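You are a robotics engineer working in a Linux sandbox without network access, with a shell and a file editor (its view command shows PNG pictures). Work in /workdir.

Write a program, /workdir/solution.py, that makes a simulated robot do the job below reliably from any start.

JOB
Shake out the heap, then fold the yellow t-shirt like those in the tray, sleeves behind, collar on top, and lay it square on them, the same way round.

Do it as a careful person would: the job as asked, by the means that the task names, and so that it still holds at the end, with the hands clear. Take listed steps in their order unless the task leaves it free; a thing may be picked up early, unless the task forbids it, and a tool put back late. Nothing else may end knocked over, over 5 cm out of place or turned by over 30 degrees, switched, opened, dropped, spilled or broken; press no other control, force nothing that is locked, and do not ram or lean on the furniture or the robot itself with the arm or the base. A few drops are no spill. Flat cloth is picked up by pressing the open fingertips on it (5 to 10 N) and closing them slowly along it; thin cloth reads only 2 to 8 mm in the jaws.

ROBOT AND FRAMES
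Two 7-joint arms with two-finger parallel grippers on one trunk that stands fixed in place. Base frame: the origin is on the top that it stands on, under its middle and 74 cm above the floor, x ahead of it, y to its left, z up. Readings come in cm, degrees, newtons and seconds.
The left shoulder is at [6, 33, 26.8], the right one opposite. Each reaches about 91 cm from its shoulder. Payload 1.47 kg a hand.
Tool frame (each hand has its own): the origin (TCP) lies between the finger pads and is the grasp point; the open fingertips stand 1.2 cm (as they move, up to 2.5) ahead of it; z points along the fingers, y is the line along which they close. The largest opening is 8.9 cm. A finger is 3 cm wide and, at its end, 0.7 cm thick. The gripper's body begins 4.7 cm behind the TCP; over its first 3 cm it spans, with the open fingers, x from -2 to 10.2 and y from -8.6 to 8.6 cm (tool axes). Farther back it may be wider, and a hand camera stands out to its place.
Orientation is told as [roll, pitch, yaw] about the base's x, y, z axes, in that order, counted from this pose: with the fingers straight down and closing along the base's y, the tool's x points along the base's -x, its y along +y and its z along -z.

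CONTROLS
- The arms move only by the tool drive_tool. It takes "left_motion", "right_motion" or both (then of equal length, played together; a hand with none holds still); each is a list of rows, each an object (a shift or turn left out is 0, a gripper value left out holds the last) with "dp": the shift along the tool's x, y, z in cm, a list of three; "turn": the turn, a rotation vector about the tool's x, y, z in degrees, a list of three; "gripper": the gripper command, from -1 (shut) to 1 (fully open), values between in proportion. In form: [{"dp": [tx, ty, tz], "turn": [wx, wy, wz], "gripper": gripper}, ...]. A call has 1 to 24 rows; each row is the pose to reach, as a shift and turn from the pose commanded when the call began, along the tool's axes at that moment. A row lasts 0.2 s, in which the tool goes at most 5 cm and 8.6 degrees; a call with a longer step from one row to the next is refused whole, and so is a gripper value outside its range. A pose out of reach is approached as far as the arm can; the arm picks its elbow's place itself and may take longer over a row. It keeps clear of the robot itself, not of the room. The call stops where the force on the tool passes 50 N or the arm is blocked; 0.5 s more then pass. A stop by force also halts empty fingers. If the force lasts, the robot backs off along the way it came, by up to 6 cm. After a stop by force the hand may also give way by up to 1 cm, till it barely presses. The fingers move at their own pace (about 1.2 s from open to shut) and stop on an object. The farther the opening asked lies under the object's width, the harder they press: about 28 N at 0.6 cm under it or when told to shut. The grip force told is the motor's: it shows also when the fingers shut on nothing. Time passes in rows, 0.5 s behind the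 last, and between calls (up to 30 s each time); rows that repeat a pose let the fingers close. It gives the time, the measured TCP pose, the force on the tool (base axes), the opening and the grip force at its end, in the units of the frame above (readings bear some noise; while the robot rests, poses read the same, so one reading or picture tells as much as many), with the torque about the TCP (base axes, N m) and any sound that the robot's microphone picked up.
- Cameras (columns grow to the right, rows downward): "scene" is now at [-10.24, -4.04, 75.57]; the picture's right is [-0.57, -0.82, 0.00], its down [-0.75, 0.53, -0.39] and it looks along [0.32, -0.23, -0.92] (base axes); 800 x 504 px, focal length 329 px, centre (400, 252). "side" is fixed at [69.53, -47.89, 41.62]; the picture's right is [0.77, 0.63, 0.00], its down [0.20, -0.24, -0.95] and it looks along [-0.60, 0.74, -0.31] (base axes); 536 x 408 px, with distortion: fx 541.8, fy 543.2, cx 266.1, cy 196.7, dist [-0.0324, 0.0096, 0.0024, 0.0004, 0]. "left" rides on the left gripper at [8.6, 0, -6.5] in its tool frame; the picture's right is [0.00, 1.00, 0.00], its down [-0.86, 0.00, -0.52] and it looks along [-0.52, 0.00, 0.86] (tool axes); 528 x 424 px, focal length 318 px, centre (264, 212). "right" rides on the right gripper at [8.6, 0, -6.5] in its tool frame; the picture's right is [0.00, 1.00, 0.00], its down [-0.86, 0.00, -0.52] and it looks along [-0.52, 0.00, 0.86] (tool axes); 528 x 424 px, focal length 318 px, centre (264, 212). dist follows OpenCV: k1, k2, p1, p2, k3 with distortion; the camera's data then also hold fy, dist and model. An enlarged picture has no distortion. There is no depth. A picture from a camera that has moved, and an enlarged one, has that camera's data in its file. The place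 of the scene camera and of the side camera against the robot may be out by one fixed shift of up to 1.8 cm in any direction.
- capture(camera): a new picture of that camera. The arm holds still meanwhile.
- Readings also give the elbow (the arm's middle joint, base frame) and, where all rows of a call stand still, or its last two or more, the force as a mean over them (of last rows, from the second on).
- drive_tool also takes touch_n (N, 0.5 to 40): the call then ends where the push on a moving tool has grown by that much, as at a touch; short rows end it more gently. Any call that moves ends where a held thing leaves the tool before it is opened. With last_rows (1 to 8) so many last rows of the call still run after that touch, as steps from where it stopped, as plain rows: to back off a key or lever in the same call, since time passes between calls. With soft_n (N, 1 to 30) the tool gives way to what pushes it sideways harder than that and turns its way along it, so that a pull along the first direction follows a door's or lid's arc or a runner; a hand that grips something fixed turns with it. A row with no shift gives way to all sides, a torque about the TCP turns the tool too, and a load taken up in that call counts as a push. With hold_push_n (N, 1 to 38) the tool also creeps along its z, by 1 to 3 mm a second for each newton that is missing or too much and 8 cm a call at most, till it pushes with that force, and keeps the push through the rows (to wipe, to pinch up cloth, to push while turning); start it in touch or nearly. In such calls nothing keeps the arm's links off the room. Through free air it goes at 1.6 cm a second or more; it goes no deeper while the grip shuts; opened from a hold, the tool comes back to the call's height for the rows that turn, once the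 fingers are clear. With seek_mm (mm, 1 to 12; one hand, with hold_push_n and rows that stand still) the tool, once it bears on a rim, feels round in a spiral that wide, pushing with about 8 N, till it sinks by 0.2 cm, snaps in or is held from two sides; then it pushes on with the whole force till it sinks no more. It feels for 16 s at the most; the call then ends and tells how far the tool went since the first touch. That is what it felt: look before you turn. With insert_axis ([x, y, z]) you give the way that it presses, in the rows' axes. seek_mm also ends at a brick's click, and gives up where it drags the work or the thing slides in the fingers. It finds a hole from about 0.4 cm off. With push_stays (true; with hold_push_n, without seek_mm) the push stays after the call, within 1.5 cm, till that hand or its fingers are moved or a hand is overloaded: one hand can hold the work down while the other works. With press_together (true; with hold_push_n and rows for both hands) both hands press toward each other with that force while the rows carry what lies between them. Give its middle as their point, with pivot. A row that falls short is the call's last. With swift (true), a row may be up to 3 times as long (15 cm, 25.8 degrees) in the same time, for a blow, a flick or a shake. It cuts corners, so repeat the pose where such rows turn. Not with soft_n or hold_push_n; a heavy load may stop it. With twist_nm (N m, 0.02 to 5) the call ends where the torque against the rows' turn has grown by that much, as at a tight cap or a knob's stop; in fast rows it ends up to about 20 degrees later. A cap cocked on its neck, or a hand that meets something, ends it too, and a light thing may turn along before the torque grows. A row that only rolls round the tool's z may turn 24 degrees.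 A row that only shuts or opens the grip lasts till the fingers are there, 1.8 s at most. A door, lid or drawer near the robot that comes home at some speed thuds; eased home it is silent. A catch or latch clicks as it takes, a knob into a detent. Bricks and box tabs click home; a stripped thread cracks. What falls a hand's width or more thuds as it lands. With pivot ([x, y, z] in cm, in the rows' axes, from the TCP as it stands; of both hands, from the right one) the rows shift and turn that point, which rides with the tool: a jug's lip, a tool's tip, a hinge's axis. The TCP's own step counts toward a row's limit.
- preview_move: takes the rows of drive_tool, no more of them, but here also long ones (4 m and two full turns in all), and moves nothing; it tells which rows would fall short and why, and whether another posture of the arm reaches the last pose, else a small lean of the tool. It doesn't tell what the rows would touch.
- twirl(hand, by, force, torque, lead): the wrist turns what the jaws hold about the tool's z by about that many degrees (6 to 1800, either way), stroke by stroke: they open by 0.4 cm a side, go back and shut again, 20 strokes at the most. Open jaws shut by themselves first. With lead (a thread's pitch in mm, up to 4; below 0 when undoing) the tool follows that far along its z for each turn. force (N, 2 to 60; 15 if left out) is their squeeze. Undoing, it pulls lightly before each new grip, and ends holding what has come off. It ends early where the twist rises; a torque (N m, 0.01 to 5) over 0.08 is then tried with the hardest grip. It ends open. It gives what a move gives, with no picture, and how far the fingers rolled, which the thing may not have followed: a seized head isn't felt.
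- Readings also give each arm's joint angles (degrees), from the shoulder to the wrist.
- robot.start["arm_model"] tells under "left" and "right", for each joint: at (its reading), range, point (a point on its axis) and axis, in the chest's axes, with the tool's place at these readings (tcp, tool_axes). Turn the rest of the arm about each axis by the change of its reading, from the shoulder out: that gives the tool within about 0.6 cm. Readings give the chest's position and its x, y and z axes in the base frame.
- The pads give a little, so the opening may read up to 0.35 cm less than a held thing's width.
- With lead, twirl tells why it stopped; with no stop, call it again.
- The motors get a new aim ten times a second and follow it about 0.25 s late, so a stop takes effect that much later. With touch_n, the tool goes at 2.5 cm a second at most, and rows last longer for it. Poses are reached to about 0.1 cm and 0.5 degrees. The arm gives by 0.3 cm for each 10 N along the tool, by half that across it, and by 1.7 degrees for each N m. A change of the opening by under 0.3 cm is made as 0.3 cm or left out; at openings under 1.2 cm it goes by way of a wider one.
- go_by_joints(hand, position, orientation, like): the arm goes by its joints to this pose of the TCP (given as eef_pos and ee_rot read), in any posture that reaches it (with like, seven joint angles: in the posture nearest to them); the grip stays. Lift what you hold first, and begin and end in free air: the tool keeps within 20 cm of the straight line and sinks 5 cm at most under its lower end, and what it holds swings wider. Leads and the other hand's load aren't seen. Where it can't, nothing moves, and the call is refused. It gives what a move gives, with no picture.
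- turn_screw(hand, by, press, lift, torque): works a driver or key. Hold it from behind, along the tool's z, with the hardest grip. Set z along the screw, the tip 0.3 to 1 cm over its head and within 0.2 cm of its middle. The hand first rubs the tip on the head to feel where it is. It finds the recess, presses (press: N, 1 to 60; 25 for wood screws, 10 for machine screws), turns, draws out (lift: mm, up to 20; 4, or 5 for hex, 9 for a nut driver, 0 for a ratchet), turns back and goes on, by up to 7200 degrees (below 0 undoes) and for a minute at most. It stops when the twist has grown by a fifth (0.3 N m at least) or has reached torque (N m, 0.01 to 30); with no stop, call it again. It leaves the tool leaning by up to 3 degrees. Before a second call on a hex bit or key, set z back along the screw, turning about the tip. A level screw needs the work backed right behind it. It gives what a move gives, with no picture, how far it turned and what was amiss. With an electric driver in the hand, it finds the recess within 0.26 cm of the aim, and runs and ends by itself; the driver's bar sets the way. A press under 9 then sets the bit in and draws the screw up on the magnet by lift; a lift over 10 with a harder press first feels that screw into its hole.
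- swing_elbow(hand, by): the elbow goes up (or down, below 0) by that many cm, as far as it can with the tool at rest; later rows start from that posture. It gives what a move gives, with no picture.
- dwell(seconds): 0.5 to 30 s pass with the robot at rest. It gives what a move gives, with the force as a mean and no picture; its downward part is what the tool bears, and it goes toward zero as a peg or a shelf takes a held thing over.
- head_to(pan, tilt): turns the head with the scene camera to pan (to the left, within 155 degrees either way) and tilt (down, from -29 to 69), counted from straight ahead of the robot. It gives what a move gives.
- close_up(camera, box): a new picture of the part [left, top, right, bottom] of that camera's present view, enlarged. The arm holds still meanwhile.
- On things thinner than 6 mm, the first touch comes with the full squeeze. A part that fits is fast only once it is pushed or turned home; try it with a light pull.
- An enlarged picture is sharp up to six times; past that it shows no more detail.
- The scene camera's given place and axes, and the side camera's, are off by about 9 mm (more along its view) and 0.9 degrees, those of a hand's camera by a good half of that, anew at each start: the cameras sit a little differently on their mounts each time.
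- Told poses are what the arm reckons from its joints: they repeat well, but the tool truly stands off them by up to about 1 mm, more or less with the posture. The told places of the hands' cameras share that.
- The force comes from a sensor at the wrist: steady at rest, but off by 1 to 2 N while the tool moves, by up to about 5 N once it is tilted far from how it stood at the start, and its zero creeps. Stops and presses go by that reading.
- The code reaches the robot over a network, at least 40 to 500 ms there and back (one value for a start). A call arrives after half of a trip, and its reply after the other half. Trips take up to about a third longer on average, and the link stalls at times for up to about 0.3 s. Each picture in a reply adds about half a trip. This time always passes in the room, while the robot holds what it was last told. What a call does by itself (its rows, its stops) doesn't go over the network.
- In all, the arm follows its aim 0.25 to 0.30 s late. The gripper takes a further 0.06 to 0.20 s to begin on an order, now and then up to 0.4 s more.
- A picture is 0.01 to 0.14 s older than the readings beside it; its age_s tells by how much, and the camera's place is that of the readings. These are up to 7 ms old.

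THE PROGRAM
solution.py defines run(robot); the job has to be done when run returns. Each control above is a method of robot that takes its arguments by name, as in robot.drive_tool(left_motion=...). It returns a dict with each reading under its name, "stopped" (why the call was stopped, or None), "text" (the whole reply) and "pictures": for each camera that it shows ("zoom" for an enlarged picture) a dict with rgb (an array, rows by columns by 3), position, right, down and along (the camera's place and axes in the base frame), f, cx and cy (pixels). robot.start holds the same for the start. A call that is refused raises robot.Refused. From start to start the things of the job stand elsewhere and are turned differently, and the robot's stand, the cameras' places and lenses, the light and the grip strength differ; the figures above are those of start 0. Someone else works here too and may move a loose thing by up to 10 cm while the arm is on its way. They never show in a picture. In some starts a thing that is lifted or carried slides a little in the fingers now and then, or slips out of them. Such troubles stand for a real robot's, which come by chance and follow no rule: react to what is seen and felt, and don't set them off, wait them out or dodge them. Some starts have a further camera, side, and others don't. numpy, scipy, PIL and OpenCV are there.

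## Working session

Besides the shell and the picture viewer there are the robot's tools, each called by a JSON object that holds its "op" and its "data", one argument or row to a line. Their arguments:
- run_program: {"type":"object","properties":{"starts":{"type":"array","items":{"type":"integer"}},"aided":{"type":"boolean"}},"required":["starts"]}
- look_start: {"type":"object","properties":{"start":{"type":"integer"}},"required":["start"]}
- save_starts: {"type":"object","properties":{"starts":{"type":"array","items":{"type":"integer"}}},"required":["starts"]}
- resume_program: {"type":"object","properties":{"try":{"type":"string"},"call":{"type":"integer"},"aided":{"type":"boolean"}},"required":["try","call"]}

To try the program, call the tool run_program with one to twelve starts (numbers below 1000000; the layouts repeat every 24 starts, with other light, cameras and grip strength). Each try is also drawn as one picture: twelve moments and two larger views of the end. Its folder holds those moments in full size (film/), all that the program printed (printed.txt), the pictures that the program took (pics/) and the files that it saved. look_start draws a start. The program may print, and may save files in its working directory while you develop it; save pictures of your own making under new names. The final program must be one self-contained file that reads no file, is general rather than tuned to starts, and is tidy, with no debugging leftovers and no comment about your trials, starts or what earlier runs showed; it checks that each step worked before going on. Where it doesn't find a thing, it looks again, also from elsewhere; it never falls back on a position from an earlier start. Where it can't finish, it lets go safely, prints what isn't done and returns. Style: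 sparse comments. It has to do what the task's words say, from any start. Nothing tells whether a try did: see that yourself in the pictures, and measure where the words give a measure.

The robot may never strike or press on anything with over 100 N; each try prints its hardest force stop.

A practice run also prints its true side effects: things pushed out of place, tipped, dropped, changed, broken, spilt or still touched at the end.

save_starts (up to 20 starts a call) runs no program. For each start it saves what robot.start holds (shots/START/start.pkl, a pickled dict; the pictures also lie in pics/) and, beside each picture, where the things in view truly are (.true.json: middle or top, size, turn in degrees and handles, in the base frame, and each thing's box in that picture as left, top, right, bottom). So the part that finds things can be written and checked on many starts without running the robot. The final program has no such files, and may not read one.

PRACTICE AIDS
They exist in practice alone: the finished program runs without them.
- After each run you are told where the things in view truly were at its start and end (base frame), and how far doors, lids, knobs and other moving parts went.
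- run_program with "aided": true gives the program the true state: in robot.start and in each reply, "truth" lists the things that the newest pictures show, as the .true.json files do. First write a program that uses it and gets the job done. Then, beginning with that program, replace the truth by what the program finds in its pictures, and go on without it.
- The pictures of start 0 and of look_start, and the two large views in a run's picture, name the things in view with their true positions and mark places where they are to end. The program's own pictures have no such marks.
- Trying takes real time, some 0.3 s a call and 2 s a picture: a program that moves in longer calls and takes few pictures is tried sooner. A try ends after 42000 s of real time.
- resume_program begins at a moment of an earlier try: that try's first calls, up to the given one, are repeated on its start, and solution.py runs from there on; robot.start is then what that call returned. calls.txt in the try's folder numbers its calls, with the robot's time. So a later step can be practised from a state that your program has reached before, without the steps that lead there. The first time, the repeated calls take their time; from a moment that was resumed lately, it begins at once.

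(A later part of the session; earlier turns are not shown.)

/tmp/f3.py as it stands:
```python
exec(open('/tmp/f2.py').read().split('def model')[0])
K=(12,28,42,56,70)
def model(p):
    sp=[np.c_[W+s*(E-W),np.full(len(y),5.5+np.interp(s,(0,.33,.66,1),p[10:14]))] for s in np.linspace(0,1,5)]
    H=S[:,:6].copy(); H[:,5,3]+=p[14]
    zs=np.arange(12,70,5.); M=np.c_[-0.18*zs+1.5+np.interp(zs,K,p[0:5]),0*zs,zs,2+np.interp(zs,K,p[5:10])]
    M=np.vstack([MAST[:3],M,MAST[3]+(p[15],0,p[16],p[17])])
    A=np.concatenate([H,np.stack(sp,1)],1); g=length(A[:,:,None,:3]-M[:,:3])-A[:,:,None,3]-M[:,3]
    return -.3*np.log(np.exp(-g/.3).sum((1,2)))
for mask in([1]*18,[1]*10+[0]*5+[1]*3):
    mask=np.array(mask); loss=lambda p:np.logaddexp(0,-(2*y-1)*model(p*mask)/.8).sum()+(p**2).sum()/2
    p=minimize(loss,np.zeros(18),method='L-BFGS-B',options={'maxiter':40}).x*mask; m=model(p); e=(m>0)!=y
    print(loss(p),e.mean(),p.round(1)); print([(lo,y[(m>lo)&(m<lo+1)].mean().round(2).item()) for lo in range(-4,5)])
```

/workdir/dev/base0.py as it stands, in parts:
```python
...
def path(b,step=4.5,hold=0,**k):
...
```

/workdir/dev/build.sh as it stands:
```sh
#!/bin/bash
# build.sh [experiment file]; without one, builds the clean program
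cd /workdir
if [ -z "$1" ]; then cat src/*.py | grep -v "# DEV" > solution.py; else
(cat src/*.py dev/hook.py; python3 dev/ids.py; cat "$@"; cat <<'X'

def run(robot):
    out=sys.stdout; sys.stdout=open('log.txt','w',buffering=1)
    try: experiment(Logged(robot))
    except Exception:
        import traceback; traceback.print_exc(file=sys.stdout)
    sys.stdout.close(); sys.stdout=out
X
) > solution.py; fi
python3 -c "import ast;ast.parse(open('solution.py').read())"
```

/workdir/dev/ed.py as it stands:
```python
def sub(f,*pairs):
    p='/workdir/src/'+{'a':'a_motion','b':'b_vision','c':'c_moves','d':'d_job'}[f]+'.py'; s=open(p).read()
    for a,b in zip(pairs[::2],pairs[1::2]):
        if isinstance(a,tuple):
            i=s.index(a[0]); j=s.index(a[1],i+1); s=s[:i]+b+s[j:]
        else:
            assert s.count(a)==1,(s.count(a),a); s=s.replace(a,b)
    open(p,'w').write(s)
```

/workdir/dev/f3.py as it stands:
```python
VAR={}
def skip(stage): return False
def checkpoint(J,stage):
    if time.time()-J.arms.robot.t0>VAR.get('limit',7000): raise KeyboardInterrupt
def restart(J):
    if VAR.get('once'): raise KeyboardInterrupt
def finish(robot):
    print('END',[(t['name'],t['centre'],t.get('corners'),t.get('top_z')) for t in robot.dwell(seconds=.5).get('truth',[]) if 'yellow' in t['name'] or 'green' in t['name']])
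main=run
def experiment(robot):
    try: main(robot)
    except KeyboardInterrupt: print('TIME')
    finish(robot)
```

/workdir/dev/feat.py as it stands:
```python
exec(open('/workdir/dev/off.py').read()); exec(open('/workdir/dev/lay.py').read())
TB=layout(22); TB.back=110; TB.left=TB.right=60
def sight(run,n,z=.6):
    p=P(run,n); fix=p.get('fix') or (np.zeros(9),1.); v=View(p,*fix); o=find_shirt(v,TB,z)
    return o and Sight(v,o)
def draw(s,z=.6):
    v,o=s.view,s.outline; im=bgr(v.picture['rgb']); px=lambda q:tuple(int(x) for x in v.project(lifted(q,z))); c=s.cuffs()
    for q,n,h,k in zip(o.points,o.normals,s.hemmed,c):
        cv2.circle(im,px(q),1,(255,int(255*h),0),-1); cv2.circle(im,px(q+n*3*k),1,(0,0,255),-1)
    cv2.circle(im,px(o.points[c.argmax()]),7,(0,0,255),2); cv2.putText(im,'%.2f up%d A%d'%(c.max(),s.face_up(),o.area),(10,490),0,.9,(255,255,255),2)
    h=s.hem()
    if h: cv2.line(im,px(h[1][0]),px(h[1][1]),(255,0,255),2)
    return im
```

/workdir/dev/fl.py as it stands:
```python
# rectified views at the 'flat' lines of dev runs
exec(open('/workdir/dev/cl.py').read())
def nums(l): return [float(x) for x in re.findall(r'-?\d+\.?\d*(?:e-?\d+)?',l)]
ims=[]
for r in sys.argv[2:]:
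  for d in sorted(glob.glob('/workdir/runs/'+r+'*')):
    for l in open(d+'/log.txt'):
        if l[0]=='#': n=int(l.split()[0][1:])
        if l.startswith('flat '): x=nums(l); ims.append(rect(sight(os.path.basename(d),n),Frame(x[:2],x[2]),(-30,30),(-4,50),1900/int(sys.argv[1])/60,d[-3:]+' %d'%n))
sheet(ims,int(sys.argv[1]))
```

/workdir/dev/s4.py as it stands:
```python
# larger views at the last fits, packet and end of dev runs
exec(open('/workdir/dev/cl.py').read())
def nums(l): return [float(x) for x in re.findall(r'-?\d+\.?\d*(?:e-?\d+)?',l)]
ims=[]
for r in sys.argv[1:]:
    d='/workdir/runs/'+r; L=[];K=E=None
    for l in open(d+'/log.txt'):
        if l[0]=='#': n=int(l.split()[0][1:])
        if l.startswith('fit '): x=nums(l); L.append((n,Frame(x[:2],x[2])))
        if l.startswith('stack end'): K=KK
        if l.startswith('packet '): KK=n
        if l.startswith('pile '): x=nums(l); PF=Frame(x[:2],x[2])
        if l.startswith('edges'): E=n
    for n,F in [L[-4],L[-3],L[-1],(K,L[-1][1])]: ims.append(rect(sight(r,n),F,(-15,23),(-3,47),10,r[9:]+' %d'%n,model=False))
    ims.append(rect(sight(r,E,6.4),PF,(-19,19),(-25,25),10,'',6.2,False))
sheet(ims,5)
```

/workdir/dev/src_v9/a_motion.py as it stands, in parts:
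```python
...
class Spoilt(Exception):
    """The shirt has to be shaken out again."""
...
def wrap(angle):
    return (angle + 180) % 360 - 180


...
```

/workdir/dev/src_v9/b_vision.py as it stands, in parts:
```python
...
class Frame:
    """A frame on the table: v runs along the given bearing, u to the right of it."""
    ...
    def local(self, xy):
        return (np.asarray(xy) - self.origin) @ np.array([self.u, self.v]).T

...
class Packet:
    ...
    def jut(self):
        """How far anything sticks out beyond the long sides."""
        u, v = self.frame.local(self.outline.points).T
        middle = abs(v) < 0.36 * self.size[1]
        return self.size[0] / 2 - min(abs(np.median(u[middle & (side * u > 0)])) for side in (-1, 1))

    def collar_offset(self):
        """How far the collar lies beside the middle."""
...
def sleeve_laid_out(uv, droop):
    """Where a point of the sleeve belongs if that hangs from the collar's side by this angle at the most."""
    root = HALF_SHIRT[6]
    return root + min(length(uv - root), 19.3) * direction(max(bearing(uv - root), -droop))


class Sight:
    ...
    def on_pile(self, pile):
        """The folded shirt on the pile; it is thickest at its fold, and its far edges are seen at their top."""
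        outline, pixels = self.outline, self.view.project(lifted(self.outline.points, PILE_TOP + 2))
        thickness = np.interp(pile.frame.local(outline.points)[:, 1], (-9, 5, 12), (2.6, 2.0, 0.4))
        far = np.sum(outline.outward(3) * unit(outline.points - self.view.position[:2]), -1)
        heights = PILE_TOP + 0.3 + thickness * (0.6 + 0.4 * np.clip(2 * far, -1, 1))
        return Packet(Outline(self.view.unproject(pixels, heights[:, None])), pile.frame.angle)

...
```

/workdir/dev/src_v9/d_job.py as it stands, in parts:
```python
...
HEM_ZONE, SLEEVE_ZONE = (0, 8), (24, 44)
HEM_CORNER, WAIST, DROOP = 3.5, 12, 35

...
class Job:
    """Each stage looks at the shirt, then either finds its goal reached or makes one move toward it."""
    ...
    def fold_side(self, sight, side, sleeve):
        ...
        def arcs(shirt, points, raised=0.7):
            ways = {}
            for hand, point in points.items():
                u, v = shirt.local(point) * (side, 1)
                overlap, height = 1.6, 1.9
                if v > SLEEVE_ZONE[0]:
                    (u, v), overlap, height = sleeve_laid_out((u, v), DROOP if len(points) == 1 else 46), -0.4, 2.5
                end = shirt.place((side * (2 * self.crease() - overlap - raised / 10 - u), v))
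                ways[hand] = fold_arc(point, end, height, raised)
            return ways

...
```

View /workdir/view/a.jpg

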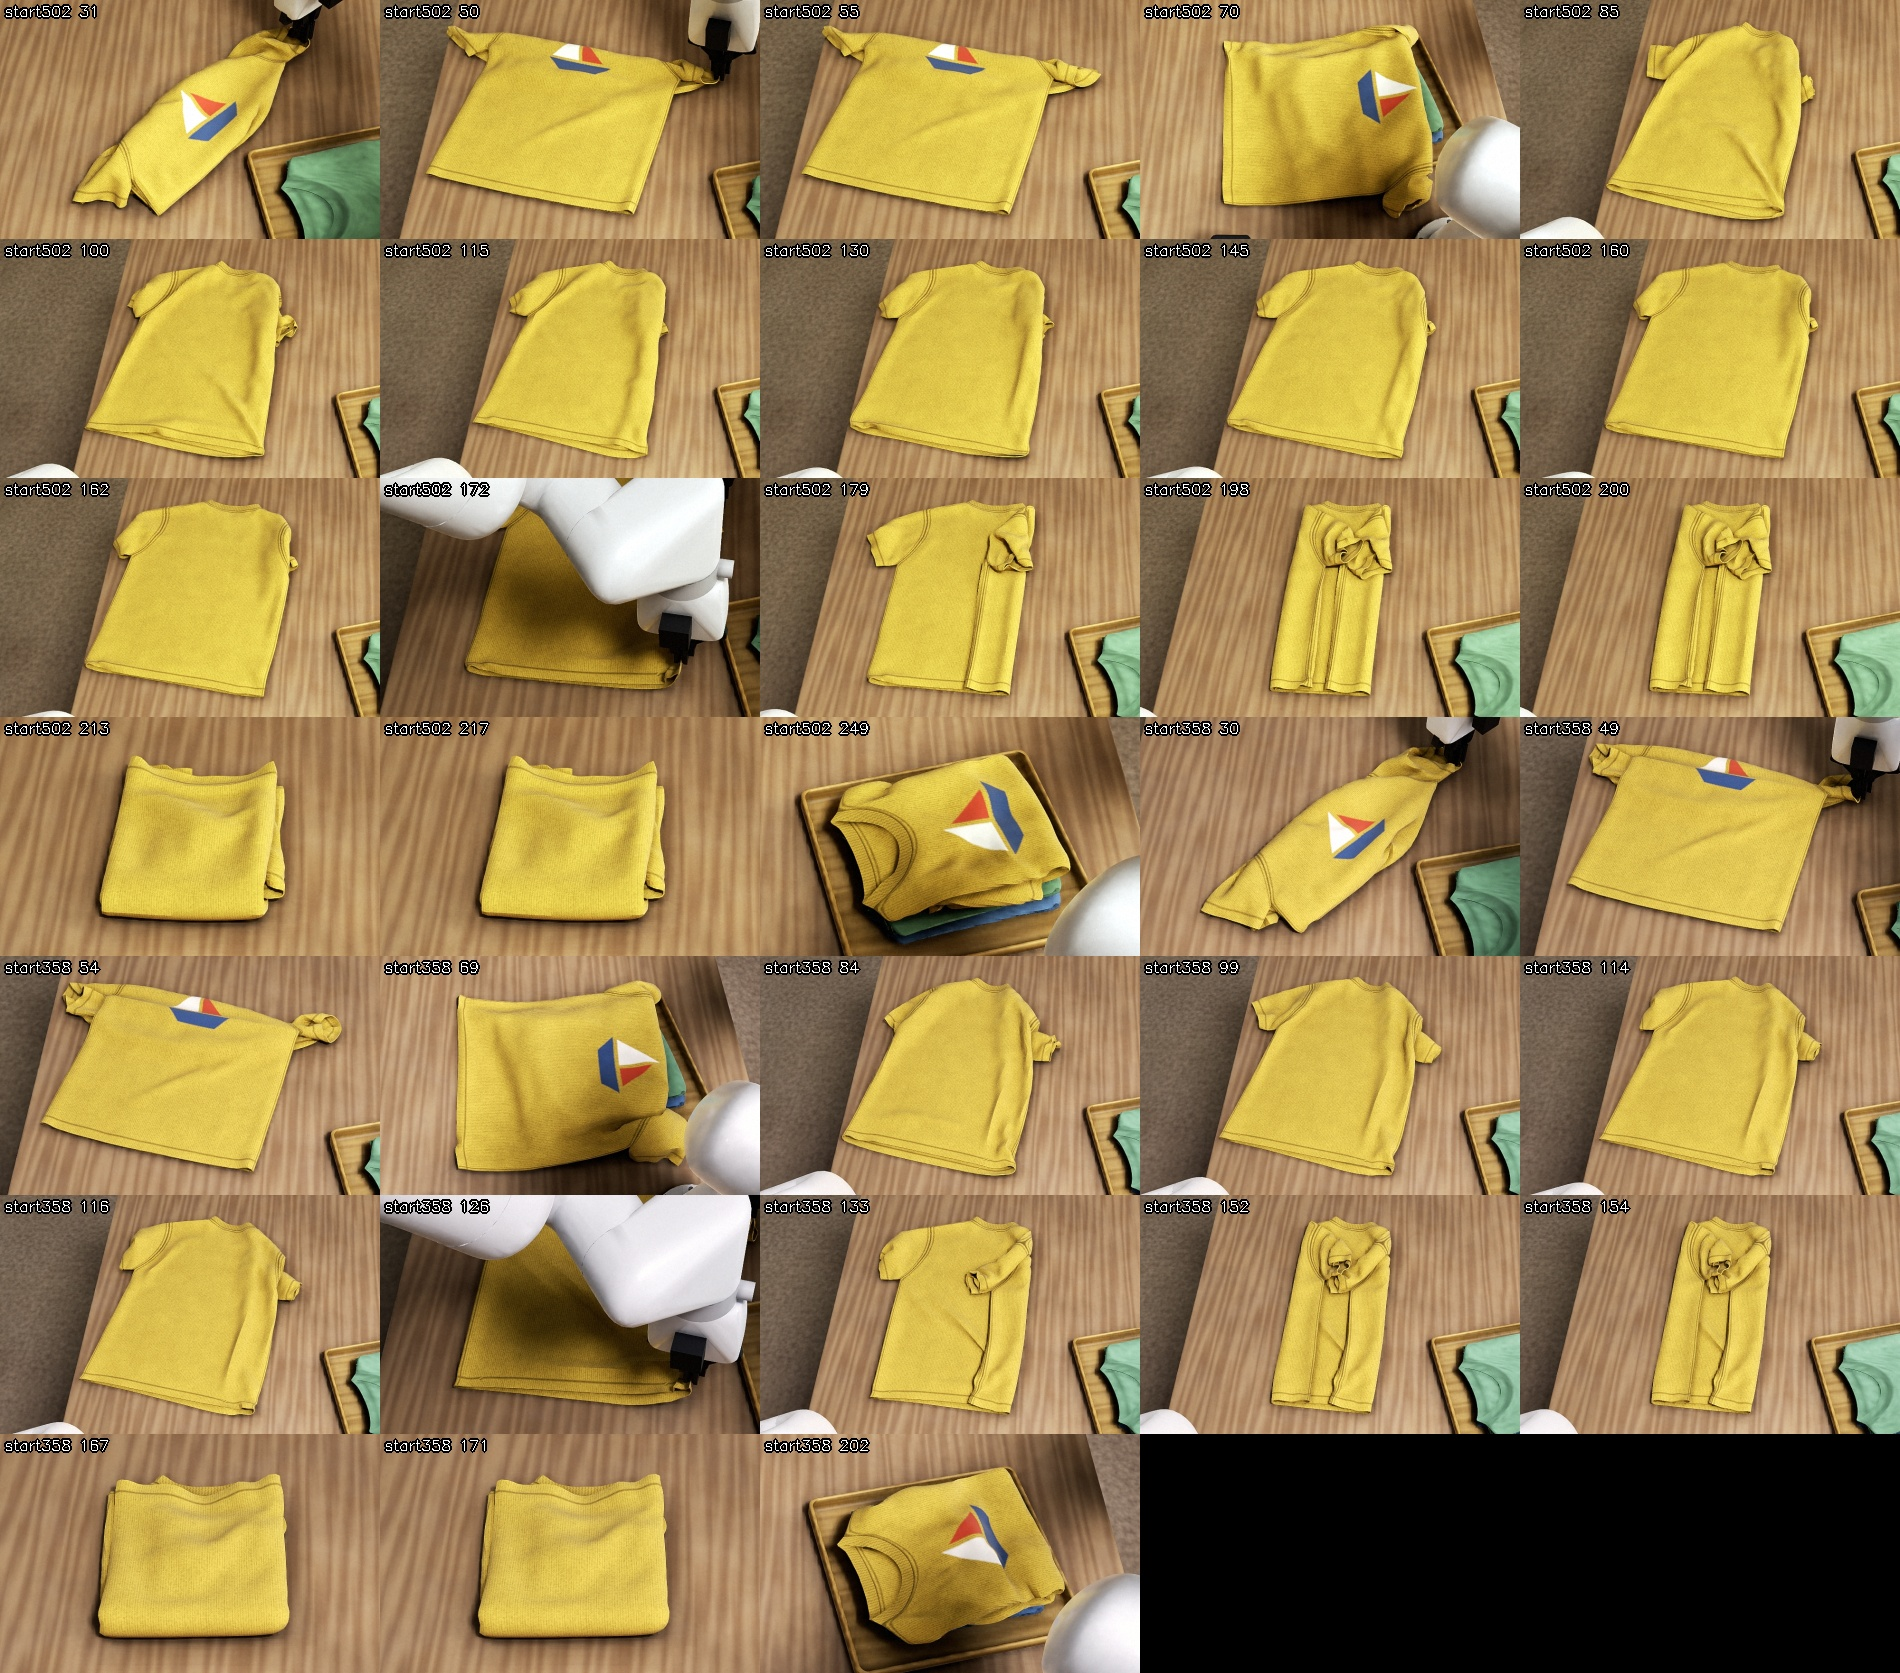

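```bash
cd /workdir; cat > dev/pk.py <<'E'
# packet measures on the table against the final ones
exec(open('/workdir/dev/cl.py').read())
def nums(l): return [float(x) for x in re.findall(r'-?\d+\.?\d*(?:e-?\d+)?',l)]
for pre in sys.argv[1:]:
  for d in sorted(glob.glob('/workdir/runs/'+pre+'*')):
    r=os.path.basename(d); fit=pk=None
    if not os.path.exists(d+'/log.txt'): continue
    for l in open(d+'/log.txt'):
        if l[0]=='#': n=int(l.split()[0][1:])
        if l.startswith('fit '): fit=nums(l)
        if l.startswith('packet '): last=nums(l)
        if l.startswith('stack end'): pk=last; F=fit
        if l.startswith('pile '): x=nums(l); PF=Frame(x[:2],x[2]); PS=np.array(x[3:5])
        if l.startswith('edges') and pk:
            class Pl: frame=PF; size=PS
            q=sight(r,n,6.4).on_pile(Pl); L=PF.local(q.outline.points); e=(np.array([-L.min(0),L.max(0)])-PS/2).ravel()
            ex=np.array(F[-8:]).reshape(2,4)
            print(r[:3],r[9:],'strip',ex[0],ex[1],'| pk %.1fx%.1f %.2f %.1f'%tuple(pk[3:7]),'| end',e,'skew %4.1f'%wrap(q.frame.angle-PF.angle),q.size,'%.2f %.1f c%.1f'%(q.fill,q.jut(),q.collar_offset()))
E
python3 dev/pk.py 040 043 045 050 2>&1 | head -70
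```

```text
040 360 strip [7.4 8.5 9.2 9.2] [9.  9.3 9.3 9.4] | pk 18.8x21.2 0.91 0.3 | end [-0.2  0.1 -0.5  0.9] skew  1.9 [18.2 23.5] 0.93 0.2 c0.2
040 363 strip [8.8 9.2 9.4 9.5] [8.9 9.1 8.5 8.6] | pk 18.5x21.7 0.94 0.1 | end [-0.3 -1.1 -0.3  0.7] skew  2.8 [18.3 22.1] 0.90 0.4 c0.8
040 366 strip [8.6 9.4 9.7 9.9] [8.7 9.4 9.5 9.4] | pk 19.4x21.6 0.91 0.2 | end [0.7 0.4 0.1 0.6] skew  4.2 [19.4 23.4] 0.90 0.6 c0.5
040 367 strip [8.6 9.  8.6 8.2] [9.2 9.5 9.4 9.5] | pk 18.7x22.1 0.91 0.3 | end [-0.4  0.5 -0.1 -1.3] skew  0.3 [18.4 22. ] 0.87 0.5 c1.2
040 371 strip [7.6 8.4 8.8 8.9] [ 7.7  9.1  9.9 10. ] | pk 19.0x21.9 0.89 0.2 | end [ 0.4  1.4 -0.4 -1.8] skew  2.1 [18.7 22.1] 0.88 0.4 c0.0
040 375 strip [8.5 8.9 9.1 9.2] [8.7 9.6 9.5 9.5] | pk 19.1x22.5 0.90 0.2 | end [ 1.4 -0.3  1.1  0.5] skew  5.8 [21.3 22.4] 0.83 1.6 c0.0
040 376 strip [8.1 8.8 9.2 9.4] [8.  9.  9.3 9.3] | pk 19.2x22.9 0.87 0.5 | end [ 0.2 -0.2  1.2  0.3] skew  1.1 [20.2 22.7] 0.84 1.1 c0.0
040 378 strip [ 8.7  9.4 10.  10.1] [9.  9.  9.1 9.5] | pk 19.8x22.8 0.88 0.3 | end [ 0.2 -0.1 -0.9  0.4] skew  0.9 [18.7 23.3] 0.87 0.7 c0.0
040 379 strip [8.2 8.9 9.4 9.5] [8.8 9.5 9.8 9.9] | pk 19.8x21.3 0.92 0.3 | end [0.7 0.8 0.7 0.9] skew  1.8 [20.4 24.4] 0.85 0.8 c0.2
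040 380 strip [ 8.9  9.6  9.8 10. ] [8.2 8.3 8.3 8.2] | pk 18.6x22.8 0.88 0.3 | end [-0.7  0.3 -0.5  1.1] skew  2.3 [17.8 23.6] 0.89 0.7 c0.0
040 381 strip [7.9 8.4 8.4 8.2] [ 7.8  9.5 10.5 10.5] | pk 19.2x21.9 0.92 0.2 | end [ 0.5 -0.2 -0.4  0.3] skew  3.4 [18.4 22.3] 0.90 0.3 c0.5
040 387 strip [9.  9.5 9.8 9.8] [8.6 8.9 9.3 9.6] | pk 19.6x21.9 0.90 0.2 | end [ 0.2 -0.4  0.8  0.9] skew -2.9 [19.9 23.3] 0.87 0.7 c0.2
043 432 strip [8.2 8.6 8.5 8.7] [ 9.  11.2 10.9  9.9] | pk 20.6x21.8 0.87 0.9 | end [ 0.9 -0.1  0.3  0. ] skew  3.3 [19.8 22.4] 0.89 0.4 c0.2
043 433 strip [8.  8.  7.9 8. ] [ 9.6 11.1 10.9  9.7] | pk 19.6x22.1 0.89 0.6 | end [ 0.2  1.4  0.6 -1.3] skew  2.6 [19.7 22.5] 0.86 0.4 c1.8
043 434 strip [8.  8.7 9.2 9.5] [8.2 9.5 9.9 9.7] | pk 19.1x21.7 0.92 0.2 | end [ 0.6  1.4 -0.8  0.1] skew  4.7 [18.8 23.6] 0.88 0.5 c1.5
043 436 strip [8.6 9.1 8.9 8.5] [ 9.  10.6 10.7  9.3] | pk 20.5x22.2 0.86 1.0 | end [ 0.6  1.6  0.7 -0.9] skew  6.5 [19.3 22.1] 0.88 0.7 c0.5
043 437 strip [8.4 8.9 8.9 9.1] [ 8.8 10.8 11.   9.9] | pk 20.4x22.6 0.88 1.0 | end [-0.1  1.5 -0.2 -1.3] skew  2.1 [19.2 22.7] 0.86 0.4 c1.0
043 439 strip [8.2 8.5 8.7 8.7] [ 8.4  9.8 10.2  9.5] | pk 18.9x22.1 0.90 0.4 | end [-0.3  0.6 -0.4  0.3] skew  1.3 [18.5 23.6] 0.87 0.5 c0.2
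043 440 strip [8.5 8.9 9.5 9.4] [ 9.2 11.  11.  10. ] | pk 20.1x21.8 0.90 0.5 | end [ 0.2  2.3 -0.2  0.1] skew  4.8 [19.4 24.3] 0.86 0.6 c0.2
043 445 strip [8.  8.7 9.3 9.5] [8.6 9.6 9.9 9.7] | pk 19.6x22.0 0.90 0.4 | end [ 0.9  1.3 -0.5 -1.2] skew  4.6 [19.1 22.2] 0.90 0.3 c0.2
043 447 strip [8.6 8.8 8.4 8.6] [ 8.4  9.7 10.2  9.9] | pk 19.8x21.7 0.90 1.0 | end [ 0.4  1.   0.6 -0.7] skew  2.8 [20.2 22.8] 0.86 0.7 c0.2
043 451 strip [8.7 9.4 9.5 9.5] [ 8.9 10.5 10.8 10.5] | pk 20.6x21.6 0.90 0.4 | end [ 0.9  0.4  0.4 -0.3] skew  3.0 [19.8 22.6] 0.92 0.1 c1.2
043 453 strip [8.5 8.8 9.1 9.7] [ 9.3 10.6 10.2  9.6] | pk 20.7x22.3 0.86 1.0 | end [0.7 0.4 1.3 0.3] skew  1.7 [21.3 23.1] 0.87 0.6 c1.0
043 455 strip [7.9 8.  7.9 8. ] [ 8.5 10.3 10.7 10.3] | pk 18.9x21.7 0.92 0.3 | end [ 0.6  1.3 -0.4 -0.5] skew  6.1 [18.2 22.4] 0.90 0.4 c0.2
045 456 strip [8.9 9.1 9.  9. ] [9.1 9.6 9.6 9.5] | pk 19.7x22.3 0.91 0.4 | end [ 18.7   8.3 -18.4  -6.2] skew 44.9 [27.5 17. ] 0.64 3.5 c3.0
045 457 strip [9.4 9.3 8.6 8.2] [ 9.5  9.2  9.1 10.1] | pk 19.4x21.9 0.90 0.9 | end [ 0.2  0.9 -0.9 -1.1] skew  3.5 [18.4 22.3] 0.89 0.6 c1.0
045 458 strip [8.4 9.  8.8 8.5] [ 7.8  7.1 11.8 11.6] | pk 21.1x21.6 0.87 0.8 | end [ 0.4 -0.2  1.3 -1.6] skew -4.6 [20.2 21.3] 0.78 2.8 c0.5
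045 464 strip [9.1 9.4 8.9 8.3] [9.4 9.1 9.3 8.9] | pk 18.9x21.8 0.91 0.4 | end [ 0.1  2.2 -0.8 -1.5] skew  0.9 [18.2 23.3] 0.87 0.3 c0.5
045 469 strip [8.9 9.1 8.8 8.4] [8.6 8.4 8.8 9.2] | pk 18.6x22.3 0.88 0.4 | end [-0.1  0.1 -0.6 -0.1] skew  1.2 [18.1 22.7] 0.87 0.8 c1.2
045 471 strip [8.2 8.3 8.2 8.1] [8.2 8.2 9.9 9.9] | pk 18.3x21.4 0.90 0.4 | end [-0.2  1.  -0.8 -1.1] skew  4.1 [18.4 22.2] 0.83 1.1 c0.5
045 475 strip [8.7 9.1 9.  8.2] [ 9.   9.  10.  10.3] | pk 19.1x21.8 0.92 0.2 | end [-0.7  0.  -0.1  0.7] skew  1.0 [18.3 23.2] 0.86 0.7 c0.0
045 477 strip [8.6 9.2 9.6 9.7] [10.   9.5 10.5 10.7] | pk 20.9x21.6 0.89 0.9 | end [ 0.  -0.1  0.4  0.4] skew  1.9 [19.7 23.1] 0.87 0.9 c1.2
045 479 strip [8.2 8.5 8.4 8.4] [ 8.6  8.8 10.4 10.8] | pk 19.7x21.2 0.89 0.9 | end [-0.2  0.5  1.  -0.9] skew -0.4 [19.9 22.5] 0.85 0.7 c0.5
050 480 strip [8.4 8.7 8.7 8.3] [9.3 9.2 8.9 9.4] | pk 18.2x22.5 0.93 0.2 | end [-0.8 -0.6 -0.2  1.1] skew  0.7 [18.  23.3] 0.91 0.3 c0.2
050 481 strip [9.  9.1 8.7 8.5] [8.9 9.  8.6 8.9] | pk 17.8x21.7 0.94 0.1 | end [-0.4  0.6 -0.9 -1.2] skew  0.7 [17.5 22.3] 0.90 0.7 c0.2
050 482 strip [8.7 9.1 9.  8.9] [8.4 8.4 8.7 9.8] | pk 19.0x21.6 0.91 0.7 | end [ 0.5  0.7 -1.4  0.5] skew  7.7 [17.6 23.5] 0.88 1.0 c0.2
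050 484 strip [8.2 8.7 8.7 8.5] [7.9 7.9 8.4 9. ] | pk 18.2x21.7 0.93 0.3 | end [-0.3  0.9 -0.8  0. ] skew -1.8 [18.  23.7] 0.83 1.3 c0.5
050 485 strip [8.2 8.5 8.6 8.5] [9.  9.2 9.  8.9] | pk 18.4x22.2 0.91 0.5 | end [-0.2  0.6 -1.2 -2. ] skew  2.4 [17.8 20.9] 0.89 0.8 c0.8
050 487 strip [8.1 8.4 8.6 8.6] [8.9 9.  9.  8.7] | pk 18.4x22.0 0.94 0.2 | end [-0.2  0.9  0.  -0.6] skew  0.4 [18.9 23.1] 0.86 0.3 c0.2
050 488 strip [8.3 8.5 8.9 9. ] [8.6 8.5 8.7 9.1] | pk 18.4x22.0 0.91 0.5 | end [-0.6  0.9  0.1 -0.1] skew -3.6 [18.3 23.8] 0.85 1.1 c0.5
050 493 strip [9.1 9.2 9.3 9.4] [9.4 9.1 8.5 8.6] | pk 18.3x21.9 0.94 0.2 | end [-0.2  0.5 -0.6 -1.4] skew  3.3 [17.9 21.7] 0.90 0.5 c2.2
050 497 strip [8.3 8.3 8.1 8. ] [9.2 9.1 9.2 9.4] | pk 19.2x21.7 0.89 0.4 | end [ 1.   0.1 -0.4  1.1] skew  4.7 [19.4 24.2] 0.84 0.6 c1.5
050 499 strip [9.3 9.3 8.5 8. ] [ 9.3  9.  10.5 10.5] | pk 19.0x22.8 0.87 0.3 | end [ 0.7  0.2 -0.4 -0.7] skew  1.8 [19.1 22.7] 0.88 0.6 c1.8
050 502 strip [9.1 9.7 9.7 9.6] [7.6 7.7 9.2 8.3] | pk 19.1x23.3 0.86 0.6 | end [-0.4 -0.4  0.3 -0. ] skew -0.6 [18.6 22.7] 0.84 1.2 c0.2
050 503 strip [8.3 8.8 8.9 8.9] [ 9.4  9.1  9.2 10.4] | pk 19.7x22.1 0.90 0.2 | end [ 1.3  0.  -0.3 -0.5] skew  1.2 [20.  22.1] 0.85 1.2 c1.2
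```

```bash
cd /workdir; cat > /tmp/e.py <<'E'
exec(open('dev/ed.py').read())
sub('d','HEM_CORNER, WAIST, DROOP = 3.5, 12, 35','HEM_CORNER, WAIST, DROOP = 3.5, 12.5, 35\nRISE, EASE = 0, 1.2',
'''                overlap, height = 1.6, 1.9
                if v > SLEEVE_ZONE[0]:
                    (u, v), overlap, height = sleeve_laid_out((u, v), DROOP if len(points) == 1 else 46), -0.4, 2.5
''','''                alone = len(points) == 1
                if v > SLEEVE_ZONE[0]:
                    (u, v), height = sleeve_laid_out((u, v), DROOP if alone else 46), 2.5
                    overlap = -EASE if alone else -0.9
                else:
                    v, overlap, height = v + RISE * alone, 1.6, 1.9
''')
E
python3 /tmp/e.py; cat dev/ids.py; cat dev/mock.py | head -60; ls shots | sort -n | tail -5
```

```text
import pickle,glob,os
ids={}
for f in glob.glob('/workdir/shots/*/start.pkl'):
    d=pickle.load(open(f,'rb')); c=d['pictures']['scene']
    ids[(float(c['f']),d['left_eef_pos'][0])]=int(f.split('/')[-2])
print('IDS=',ids)
print("def start_id(robot): return min(IDS.items(),key=lambda kv:abs(kv[0][0]-robot.start['pictures']['scene']['f'])+abs(kv[0][1]-robot.start['left_eef_pos'][0]))[1]")
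# smoke test: kinematic robot, synthetic outlines for the folding stages
exec(open('/workdir/dev/feat.py').read()); exec(open('/workdir/dev/f3.py').read())
import time
def checkpoint(J,s): pass
class Mock:
    class Refused(Exception): pass
    def __init__(s):
        s.st=pickle.load(open('/workdir/shots/7/start.pkl','rb')); s.start=dict(s.st); s.pan=0; s.n=0; s.h={h:180*-SIDE[h] for h in HANDS}
    def r(s): return dict(s.st,text='',stopped=None)
    def set(s,h,p,A):
        s.st[h+'_eef_pos']=p; s.st[h+'_ee_rot']=Rotation.from_matrix(A@TOOL_DOWN).as_euler('xyz',degrees=True); s.h[h]+=wrap(bearing(A[:,0])-s.h[h])
        s.st[h+'_joint angles']=[0]*6+[SIDE[h]*(s.h[h]-azimuth(h,p))]
    def drive_tool(s,**k):
        s.n+=1
        for h in HANDS:
            if h+'_motion' in k:
                A=Rotation.from_euler('xyz',s.st[h+'_ee_rot'],degrees=True).as_matrix()@TOOL_DOWN; p=np.array(s.st[h+'_eef_pos']); m=k[h+'_motion']; assert len(m)<=24
                d=np.diff([[0,0,0]]+[r['dp'] for r in m],axis=0); R=Rotation.from_rotvec([[0,0,0]]+[r['turn'] for r in m],degrees=True); f=3 if k.get('swift') else 1
                assert length(d).max()<5*f and np.degrees((R[:-1].inv()*R[1:]).magnitude()).max()<8.6*f
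                for r in m[:1] if k.get('touch_n',9)<5 else m: s.set(h,p+A@r['dp'],A@Rotation.from_rotvec(r['turn'],degrees=True).as_matrix()); s.st[h+'_width']=max((r['gripper']+1)*4.45,.7)
        return dict(s.r(),stopped='slip' if s.n in FAIL or k.get('touch_n',9)<5 else None)
    def head_to(s,pan,tilt): s.pan=pan; return s.r()
    def capture(s,camera): return {'pictures':{'scene':P('024_start7',{0:26,155:74,-155:21}[s.pan])}}
    def close_up(s,camera,box): return {'pictures':{'zoom':P('024_start7',{0:27,155:75,-155:22}[s.pan])}}
    def __getattr__(s,n): return lambda **k:s.r()
FAIL=[int(x) for x in sys.argv[1:]]
seq=[27,38,48,62,62]
def see(J,z=.6,near=None):
    if seq: return sight('024_start7',seq.pop(0))
    v=sight('024_start7',75).view; see.n+=1; M=SHIRT.copy()
    if see.n>3: M[:,0]=np.maximum(M[:,0],-9.6)
    if see.n>4: M[:,0]=np.minimum(M[:,0],9.6)
    if see.n>6: M[:,1]=np.maximum(M[:,1],21)
    return Sight(v,Outline((J.table.pile.frame.moved(-32.5) if z>3 else J.shirt or J.spreading).place(M)))
see.n=0; Job.see=see; Sight.has_moved=lambda *a:False; Head.sight_fingertips=lambda *a:None; Head.misses=lambda *a:[0]
VAR.update(hemv=7); t=time.time(); main(Mock()); print(time.time()-t)
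493
497
499
502
503
```

```bash
cd /workdir; cat > dev/_v.py <<'E'
VAR.update(limit=13000)
_ex=experiment; _inspect=Job.inspect; COUNT=[0]
def _forced(J):
    global RISE,EASE
    COUNT[0]+=1
    try: _inspect(J)
    except Spoilt as e: print('REJECTED',e)
    finish(J.arms.robot)
    if COUNT[0]==1:
        RISE,EASE=1.5-RISE,3.2-EASE; print('VARIANT',RISE,EASE); raise Spoilt('forced')
    return True
_forced.__name__='inspect'; Job.inspect=_forced
def experiment(robot):
    global RISE,EASE
    i=int(abs(robot.start['left_eef_pos'][0])*100+.5); RISE=(0,1.5)[i%2]; EASE=(1.2,2.0)[i//2%2]; print('VARIANT',RISE,EASE); _ex(robot)
E
dev/build.sh dev/f3.py dev/_v.py; python3 dev/mock.py | tail -12 | cut -c1-200
```

```text
pile [-28.13 -20.11] 85.78573378708958 [18.82 22.59]
packet [-50.23  10.88] 174.01866182450925 [19.2 22.8] 0.9593220612298654 7.105427357601002e-15
take margin 2.0574655532836914 {'r': array([-40.25,   2.59,   2.92, 264.02,   7.96,  -0.83,   6.2 ]), 'l': array([ -38.75,   16.91,    2.92, -275.98,    7.96,   -0.83,    6.2 ])}
widths [0.7, 0.7]
stack end [array([-21.5 , -28.92,   8.81, 355.79,  -0.  , -18.  ,   0.  ]), array([ -36.37,  -25.3 ,    8.64, -184.21,  -14.  ,   24.25,    0.  ])]
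STAGE pat_down
STAGE inspect
edges [ 0.33 -0.24  0.26 -0.29] 0.10854588728686565 [19.41 22.07] 0.9445926225064397
collar 0.0
packet [-28.15 -20.14] 85.89427967437645 [19.41 22.07] 0.9445926225064397 0.23982380139335469
The shirt is folded and lies on the pile.
3.239305257797241
```

{"op": "run_program", "data": {
  "starts": [504,505,506,507,508,509,511,512,517,521,523,526],
  "aided": true
}}

```text
start 504: the program ran to its end; ended at 986 s after 535 calls; force stops 1, the hardest at 62 N; side effects: none; picture: runs/051_start504/film.png
truly, at the start (base frame, cm): yellow t-shirt middle [9.1, -15.7, 3.2], its own corners (two of the hem, then the upper outer ends) [[9.5, -23.6, 0.1], [8.6, -16.4, 0.1], [18.9, -10.8, 0.1], [1.4, -21.2, 0.1]], the middle of its top edge [11.3, -7.3, 0.5], 20% lying open
truly, at the end (base frame, cm): yellow t-shirt middle [-45.0, 18.7, 0.5], its own corners (two of the hem, then the upper outer ends) [[-45.9, 12.2, 1.5], [-51.9, -7.9, 1.3], [-33.2, 11.2, 0.1], [-53.9, 43.5, 1.0]], the middle of its top edge [-32.0, 32.5, 0.2], 77% lying open; folded green t-shirt middle [-31.1, -20.8, 3.6], turned -18.0 degrees; folded blue t-shirt middle [-31.6, -21.0, 1.5], turned -21.0 degrees; clothes tray middle [-31.4, -21.0, 1.3], turned -110.0 degrees

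start 505: the program ran to its end; ended at 776 s after 541 calls; force stops 0; side effects: none; picture: runs/051_start505/film.png
truly, at the start (base frame, cm): yellow t-shirt middle [14.1, -15.7, 3.2], its own corners (two of the hem, then the upper outer ends) [[14.5, -23.6, 0.1], [13.6, -16.4, 0.1], [23.9, -10.8, 0.1], [6.4, -21.2, 0.1]], the middle of its top edge [16.3, -7.3, 0.5], 20% lying open
truly, at the end (base frame, cm): yellow t-shirt middle [-20.8, -25.4, 5.9], its own corners (two of the hem, then the upper outer ends) [[-24.8, -18.3, 5.2], [-21.4, -16.5, 5.6], [-20.9, -22.7, 7.6], [-21.5, -22.5, 5.2]], the middle of its top edge [-21.9, -13.7, 4.8], 27% lying open; folded green t-shirt middle [-21.3, -22.2, 3.6], turned 9.0 degrees; folded blue t-shirt middle [-22.2, -22.2, 1.5], turned 6.0 degrees; clothes tray middle [-21.5, -22.5, 1.3], turned -82.0 degrees

start 506: the program ran to its end; ended at 931 s after 527 calls; force stops 0; side effects: none; picture: runs/051_start506/film.png
truly, at the start (base frame, cm): yellow t-shirt middle [14.1, -15.7, 3.2], its own corners (two of the hem, then the upper outer ends) [[14.5, -23.6, 0.1], [13.6, -16.4, 0.1], [23.9, -10.8, 0.1], [6.4, -21.2, 0.1]], the middle of its top edge [16.3, -7.3, 0.5], 20% lying open
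truly, at the end (base frame, cm): yellow t-shirt middle [-37.7, 16.4, 1.3], its own corners (two of the hem, then the upper outer ends) [[-37.3, -2.8, 0.5], [-37.3, -3.2, 0.2], [-39.7, 21.3, 0.1], [-36.3, 32.5, 1.9]], the middle of its top edge [-43.6, 31.8, 1.0], 62% lying open; folded green t-shirt middle [-24.1, -21.2, 3.6], turned 25.0 degrees; folded blue t-shirt middle [-24.2, -21.6, 1.5], turned 22.0 degrees; clothes tray middle [-24.3, -21.6, 1.3], turned -66.0 degrees

start 507: the program ran to its end; ended at 542 s after 368 calls; force stops 0; side effects: none; picture: runs/051_start507/film.png
truly, at the start (base frame, cm): yellow t-shirt middle [40.7, 9.1, 3.2], its own corners (two of the hem, then the upper outer ends) [[48.6, 9.6, 0.1], [41.4, 8.7, 0.1], [35.8, 18.9, 0.1], [46.2, 1.4, 0.1]], the middle of its top edge [32.3, 11.3, 0.5], 20% lying open; folded green t-shirt middle [45.3, -28.7, 3.6], turned 66.0 degrees; folded blue t-shirt middle [45.5, -29.6, 1.5], turned 63.0 degrees; clothes tray middle [45.4, -29.1, 1.3], turned -25.0 degrees
truly, at the end (base frame, cm): yellow t-shirt middle [45.8, -29.0, 6.0], its own corners (two of the hem, then the upper outer ends) [[36.8, -29.9, 4.8], [40.1, -22.0, 5.5], [42.8, -29.6, 5.4], [46.4, -30.0, 5.4]], the middle of its top edge [35.0, -24.7, 4.8], 28% lying open; folded green t-shirt middle [45.3, -28.8, 3.6], turned 66.0 degrees; folded blue t-shirt middle [45.5, -29.6, 1.5], turned 63.0 degrees; clothes tray middle [45.5, -29.1, 1.3], turned -25.0 degrees

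start 508: the program ran to its end; ended at 1050 s after 544 calls; force stops 0; side effects: none; picture: runs/051_start508/film.png
truly, at the start (base frame, cm): yellow t-shirt middle [14.1, -15.7, 3.2], its own corners (two of the hem, then the upper outer ends) [[14.5, -23.6, 0.1], [13.6, -16.4, 0.1], [23.9, -10.8, 0.1], [6.4, -21.2, 0.1]], the middle of its top edge [16.3, -7.3, 0.5], 20% lying open
truly, at the end (base frame, cm): yellow t-shirt middle [-50.3, 16.1, 1.0], its own corners (two of the hem, then the upper outer ends) [[-29.9, 24.9, 0.4], [-29.1, 21.5, 0.2], [-55.8, 9.7, 0.1], [-62.6, 10.1, 5.1]], the middle of its top edge [-66.3, 6.3, 0.2], 71% lying open; folded green t-shirt middle [-23.9, -17.1, 3.6], turned 24.0 degrees; folded blue t-shirt middle [-24.0, -17.4, 1.5], turned 22.0 degrees; clothes tray middle [-24.0, -17.5, 1.3], turned -67.0 degrees

start 509: the program ran to its end; ended at 686 s after 457 calls; force stops 0; side effects: none; picture: runs/051_start509/film.png
truly, at the start (base frame, cm): yellow t-shirt middle [14.1, -15.7, 3.2], its own corners (two of the hem, then the upper outer ends) [[14.5, -23.6, 0.1], [13.6, -16.4, 0.1], [23.9, -10.8, 0.1], [6.4, -21.2, 0.1]], the middle of its top edge [16.3, -7.3, 0.5], 20% lying open
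truly, at the end (base frame, cm): yellow t-shirt middle [-25.7, -25.5, 6.1], its own corners (two of the hem, then the upper outer ends) [[-29.0, -17.5, 5.2], [-22.8, -15.8, 5.1], [-22.7, -21.8, 5.6], [-29.9, -22.6, 5.6]], the middle of its top edge [-26.2, -14.0, 4.8], 25% lying open; folded green t-shirt middle [-25.6, -23.5, 3.6], turned 5.0 degrees; folded blue t-shirt middle [-26.2, -23.4, 1.5], turned 3.0 degrees; clothes tray middle [-25.9, -23.8, 1.3], turned -86.0 degrees

start 511: the program ran to its end; ended at 723 s after 490 calls; force stops 0; side effects: none; picture: runs/051_start511/film.png
truly, at the start (base frame, cm): yellow t-shirt middle [14.1, -15.7, 3.2], its own corners (two of the hem, then the upper outer ends) [[14.5, -23.6, 0.1], [13.6, -16.4, 0.1], [23.9, -10.8, 0.1], [6.4, -21.2, 0.1]], the middle of its top edge [16.3, -7.3, 0.5], 20% lying open
truly, at the end (base frame, cm): yellow t-shirt middle [-28.4, -23.9, 5.9], its own corners (two of the hem, then the upper outer ends) [[-29.8, -14.3, 5.3], [-26.0, -14.4, 5.3], [-22.0, -20.2, 5.5], [-27.6, -22.5, 6.5]], the middle of its top edge [-27.5, -13.4, 4.8], 26% lying open; folded green t-shirt middle [-28.1, -21.4, 3.6], turned -5.0 degrees; folded blue t-shirt middle [-28.0, -21.5, 1.5], turned -8.0 degrees; clothes tray middle [-28.5, -21.6, 1.3], turned -97.0 degrees

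start 512: the program ran to its end; ended at 1014 s after 577 calls; force stops 0; side effects: none; picture: runs/051_start512/film.png
truly, at the start (base frame, cm): yellow t-shirt middle [14.1, -15.7, 3.2], its own corners (two of the hem, then the upper outer ends) [[14.5, -23.6, 0.1], [13.6, -16.4, 0.1], [23.9, -10.8, 0.1], [6.4, -21.2, 0.1]], the middle of its top edge [16.3, -7.3, 0.5], 20% lying open
truly, at the end (base frame, cm): yellow t-shirt middle [-48.0, 14.5, 1.1], its own corners (two of the hem, then the upper outer ends) [[-36.5, 20.0, 0.4], [-24.4, 9.0, 0.2], [-52.8, 5.6, 0.1], [-64.1, 16.7, 2.8]], the middle of its top edge [-62.2, 12.6, 0.9], 63% lying open; folded green t-shirt middle [-19.6, -21.9, 3.6], turned 3.0 degrees; folded blue t-shirt middle [-20.1, -21.9, 1.5], turned 1.0 degrees; clothes tray middle [-19.9, -22.2, 1.3], turned -88.0 degrees

start 517: the program ran to its end; ended at 608 s after 416 calls; force stops 0; side effects: none; picture: runs/051_start517/film.png
truly, at the start (base frame, cm): yellow t-shirt middle [14.1, -15.7, 3.2], its own corners (two of the hem, then the upper outer ends) [[14.5, -23.6, 0.1], [13.6, -16.4, 0.1], [23.9, -10.8, 0.1], [6.4, -21.2, 0.1]], the middle of its top edge [16.3, -7.3, 0.5], 20% lying open
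truly, at the end (base frame, cm): yellow t-shirt middle [-23.6, -20.1, 5.9], its own corners (two of the hem, then the upper outer ends) [[-29.7, -13.0, 5.7], [-24.9, -11.0, 5.8], [-20.3, -15.1, 5.6], [-23.5, -16.9, 5.4]], the middle of its top edge [-27.1, -9.5, 4.8], 27% lying open; folded green t-shirt middle [-24.4, -18.6, 3.6], turned 20.0 degrees; folded blue t-shirt middle [-24.9, -18.8, 1.5], turned 18.0 degrees; clothes tray middle [-24.6, -18.9, 1.3], turned -71.0 degrees

start 521: the program ran to its end; ended at 934 s after 579 calls; force stops 0; side effects: none; picture: runs/051_start521/film.png
truly, at the start (base frame, cm): yellow t-shirt middle [14.1, -15.7, 3.2], its own corners (two of the hem, then the upper outer ends) [[14.5, -23.6, 0.1], [13.6, -16.4, 0.1], [23.9, -10.8, 0.1], [6.4, -21.2, 0.1]], the middle of its top edge [16.3, -7.3, 0.5], 20% lying open
truly, at the end (base frame, cm): yellow t-shirt middle [-50.5, 11.8, 1.1], its own corners (two of the hem, then the upper outer ends) [[-32.5, 22.2, 0.2], [-29.7, 14.8, 0.7], [-63.2, 0.3, 2.8], [-57.9, 12.1, 0.1]], the middle of its top edge [-67.6, 9.5, 0.5], 66% lying open; folded green t-shirt middle [-24.0, -19.7, 3.6], turned 27.0 degrees; folded blue t-shirt middle [-23.9, -20.1, 1.5], turned 25.0 degrees; clothes tray middle [-24.2, -20.1, 1.3], turned -64.0 degrees

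start 523: the program ran to its end; ended at 949 s after 596 calls; force stops 0; side effects: none; picture: runs/051_start523/film.png
truly, at the start (base frame, cm): yellow t-shirt middle [19.1, -15.7, 3.2], its own corners (two of the hem, then the upper outer ends) [[19.5, -23.6, 0.1], [18.6, -16.4, 0.1], [28.9, -10.8, 0.1], [11.4, -21.2, 0.1]], the middle of its top edge [21.3, -7.3, 0.5], 20% lying open
truly, at the end (base frame, cm): yellow t-shirt middle [-49.5, 14.8, 1.0], its own corners (two of the hem, then the upper outer ends) [[-31.5, 26.4, 0.2], [-27.9, 18.5, 0.4], [-59.7, 3.8, 2.1], [-54.1, 14.6, 0.1]], the middle of its top edge [-68.4, 12.6, 1.3], 71% lying open; folded green t-shirt middle [-22.9, -16.7, 3.6], turned 19.0 degrees; folded blue t-shirt middle [-23.4, -16.9, 1.5], turned 17.0 degrees; clothes tray middle [-23.1, -17.1, 1.3], turned -72.0 degrees

start 526: the program ran to its end; ended at 831 s after 478 calls; force stops 0; side effects: none; picture: runs/051_start526/film.png
truly, at the start (base frame, cm): yellow t-shirt middle [59.1, -20.7, 3.2], its own corners (two of the hem, then the upper outer ends) [[59.5, -28.6, 0.1], [58.6, -21.4, 0.1], [68.9, -15.8, 0.1], [51.4, -26.2, 0.1]], the middle of its top edge [61.3, -12.3, 0.5], 20% lying open; folded green t-shirt middle [31.4, -22.1, 3.6], turned 14.0 degrees; folded blue t-shirt middle [30.5, -22.2, 1.5], turned 11.0 degrees; clothes tray middle [31.2, -22.4, 1.3], turned -78.0 degrees
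truly, at the end (base frame, cm): yellow t-shirt middle [42.9, 15.2, 0.9], its own corners (two of the hem, then the upper outer ends) [[49.8, 30.6, 2.6], [43.5, 30.6, 0.5], [27.1, 5.7, 0.1], [61.2, 16.6, 0.1]], the middle of its top edge [45.0, -1.2, 0.2], 70% lying open; folded green t-shirt middle [31.4, -22.1, 3.6], turned 14.0 degrees; folded blue t-shirt middle [30.5, -22.2, 1.5], turned 11.0 degrees; clothes tray middle [31.2, -22.4, 1.3], turned -78.0 degrees
```

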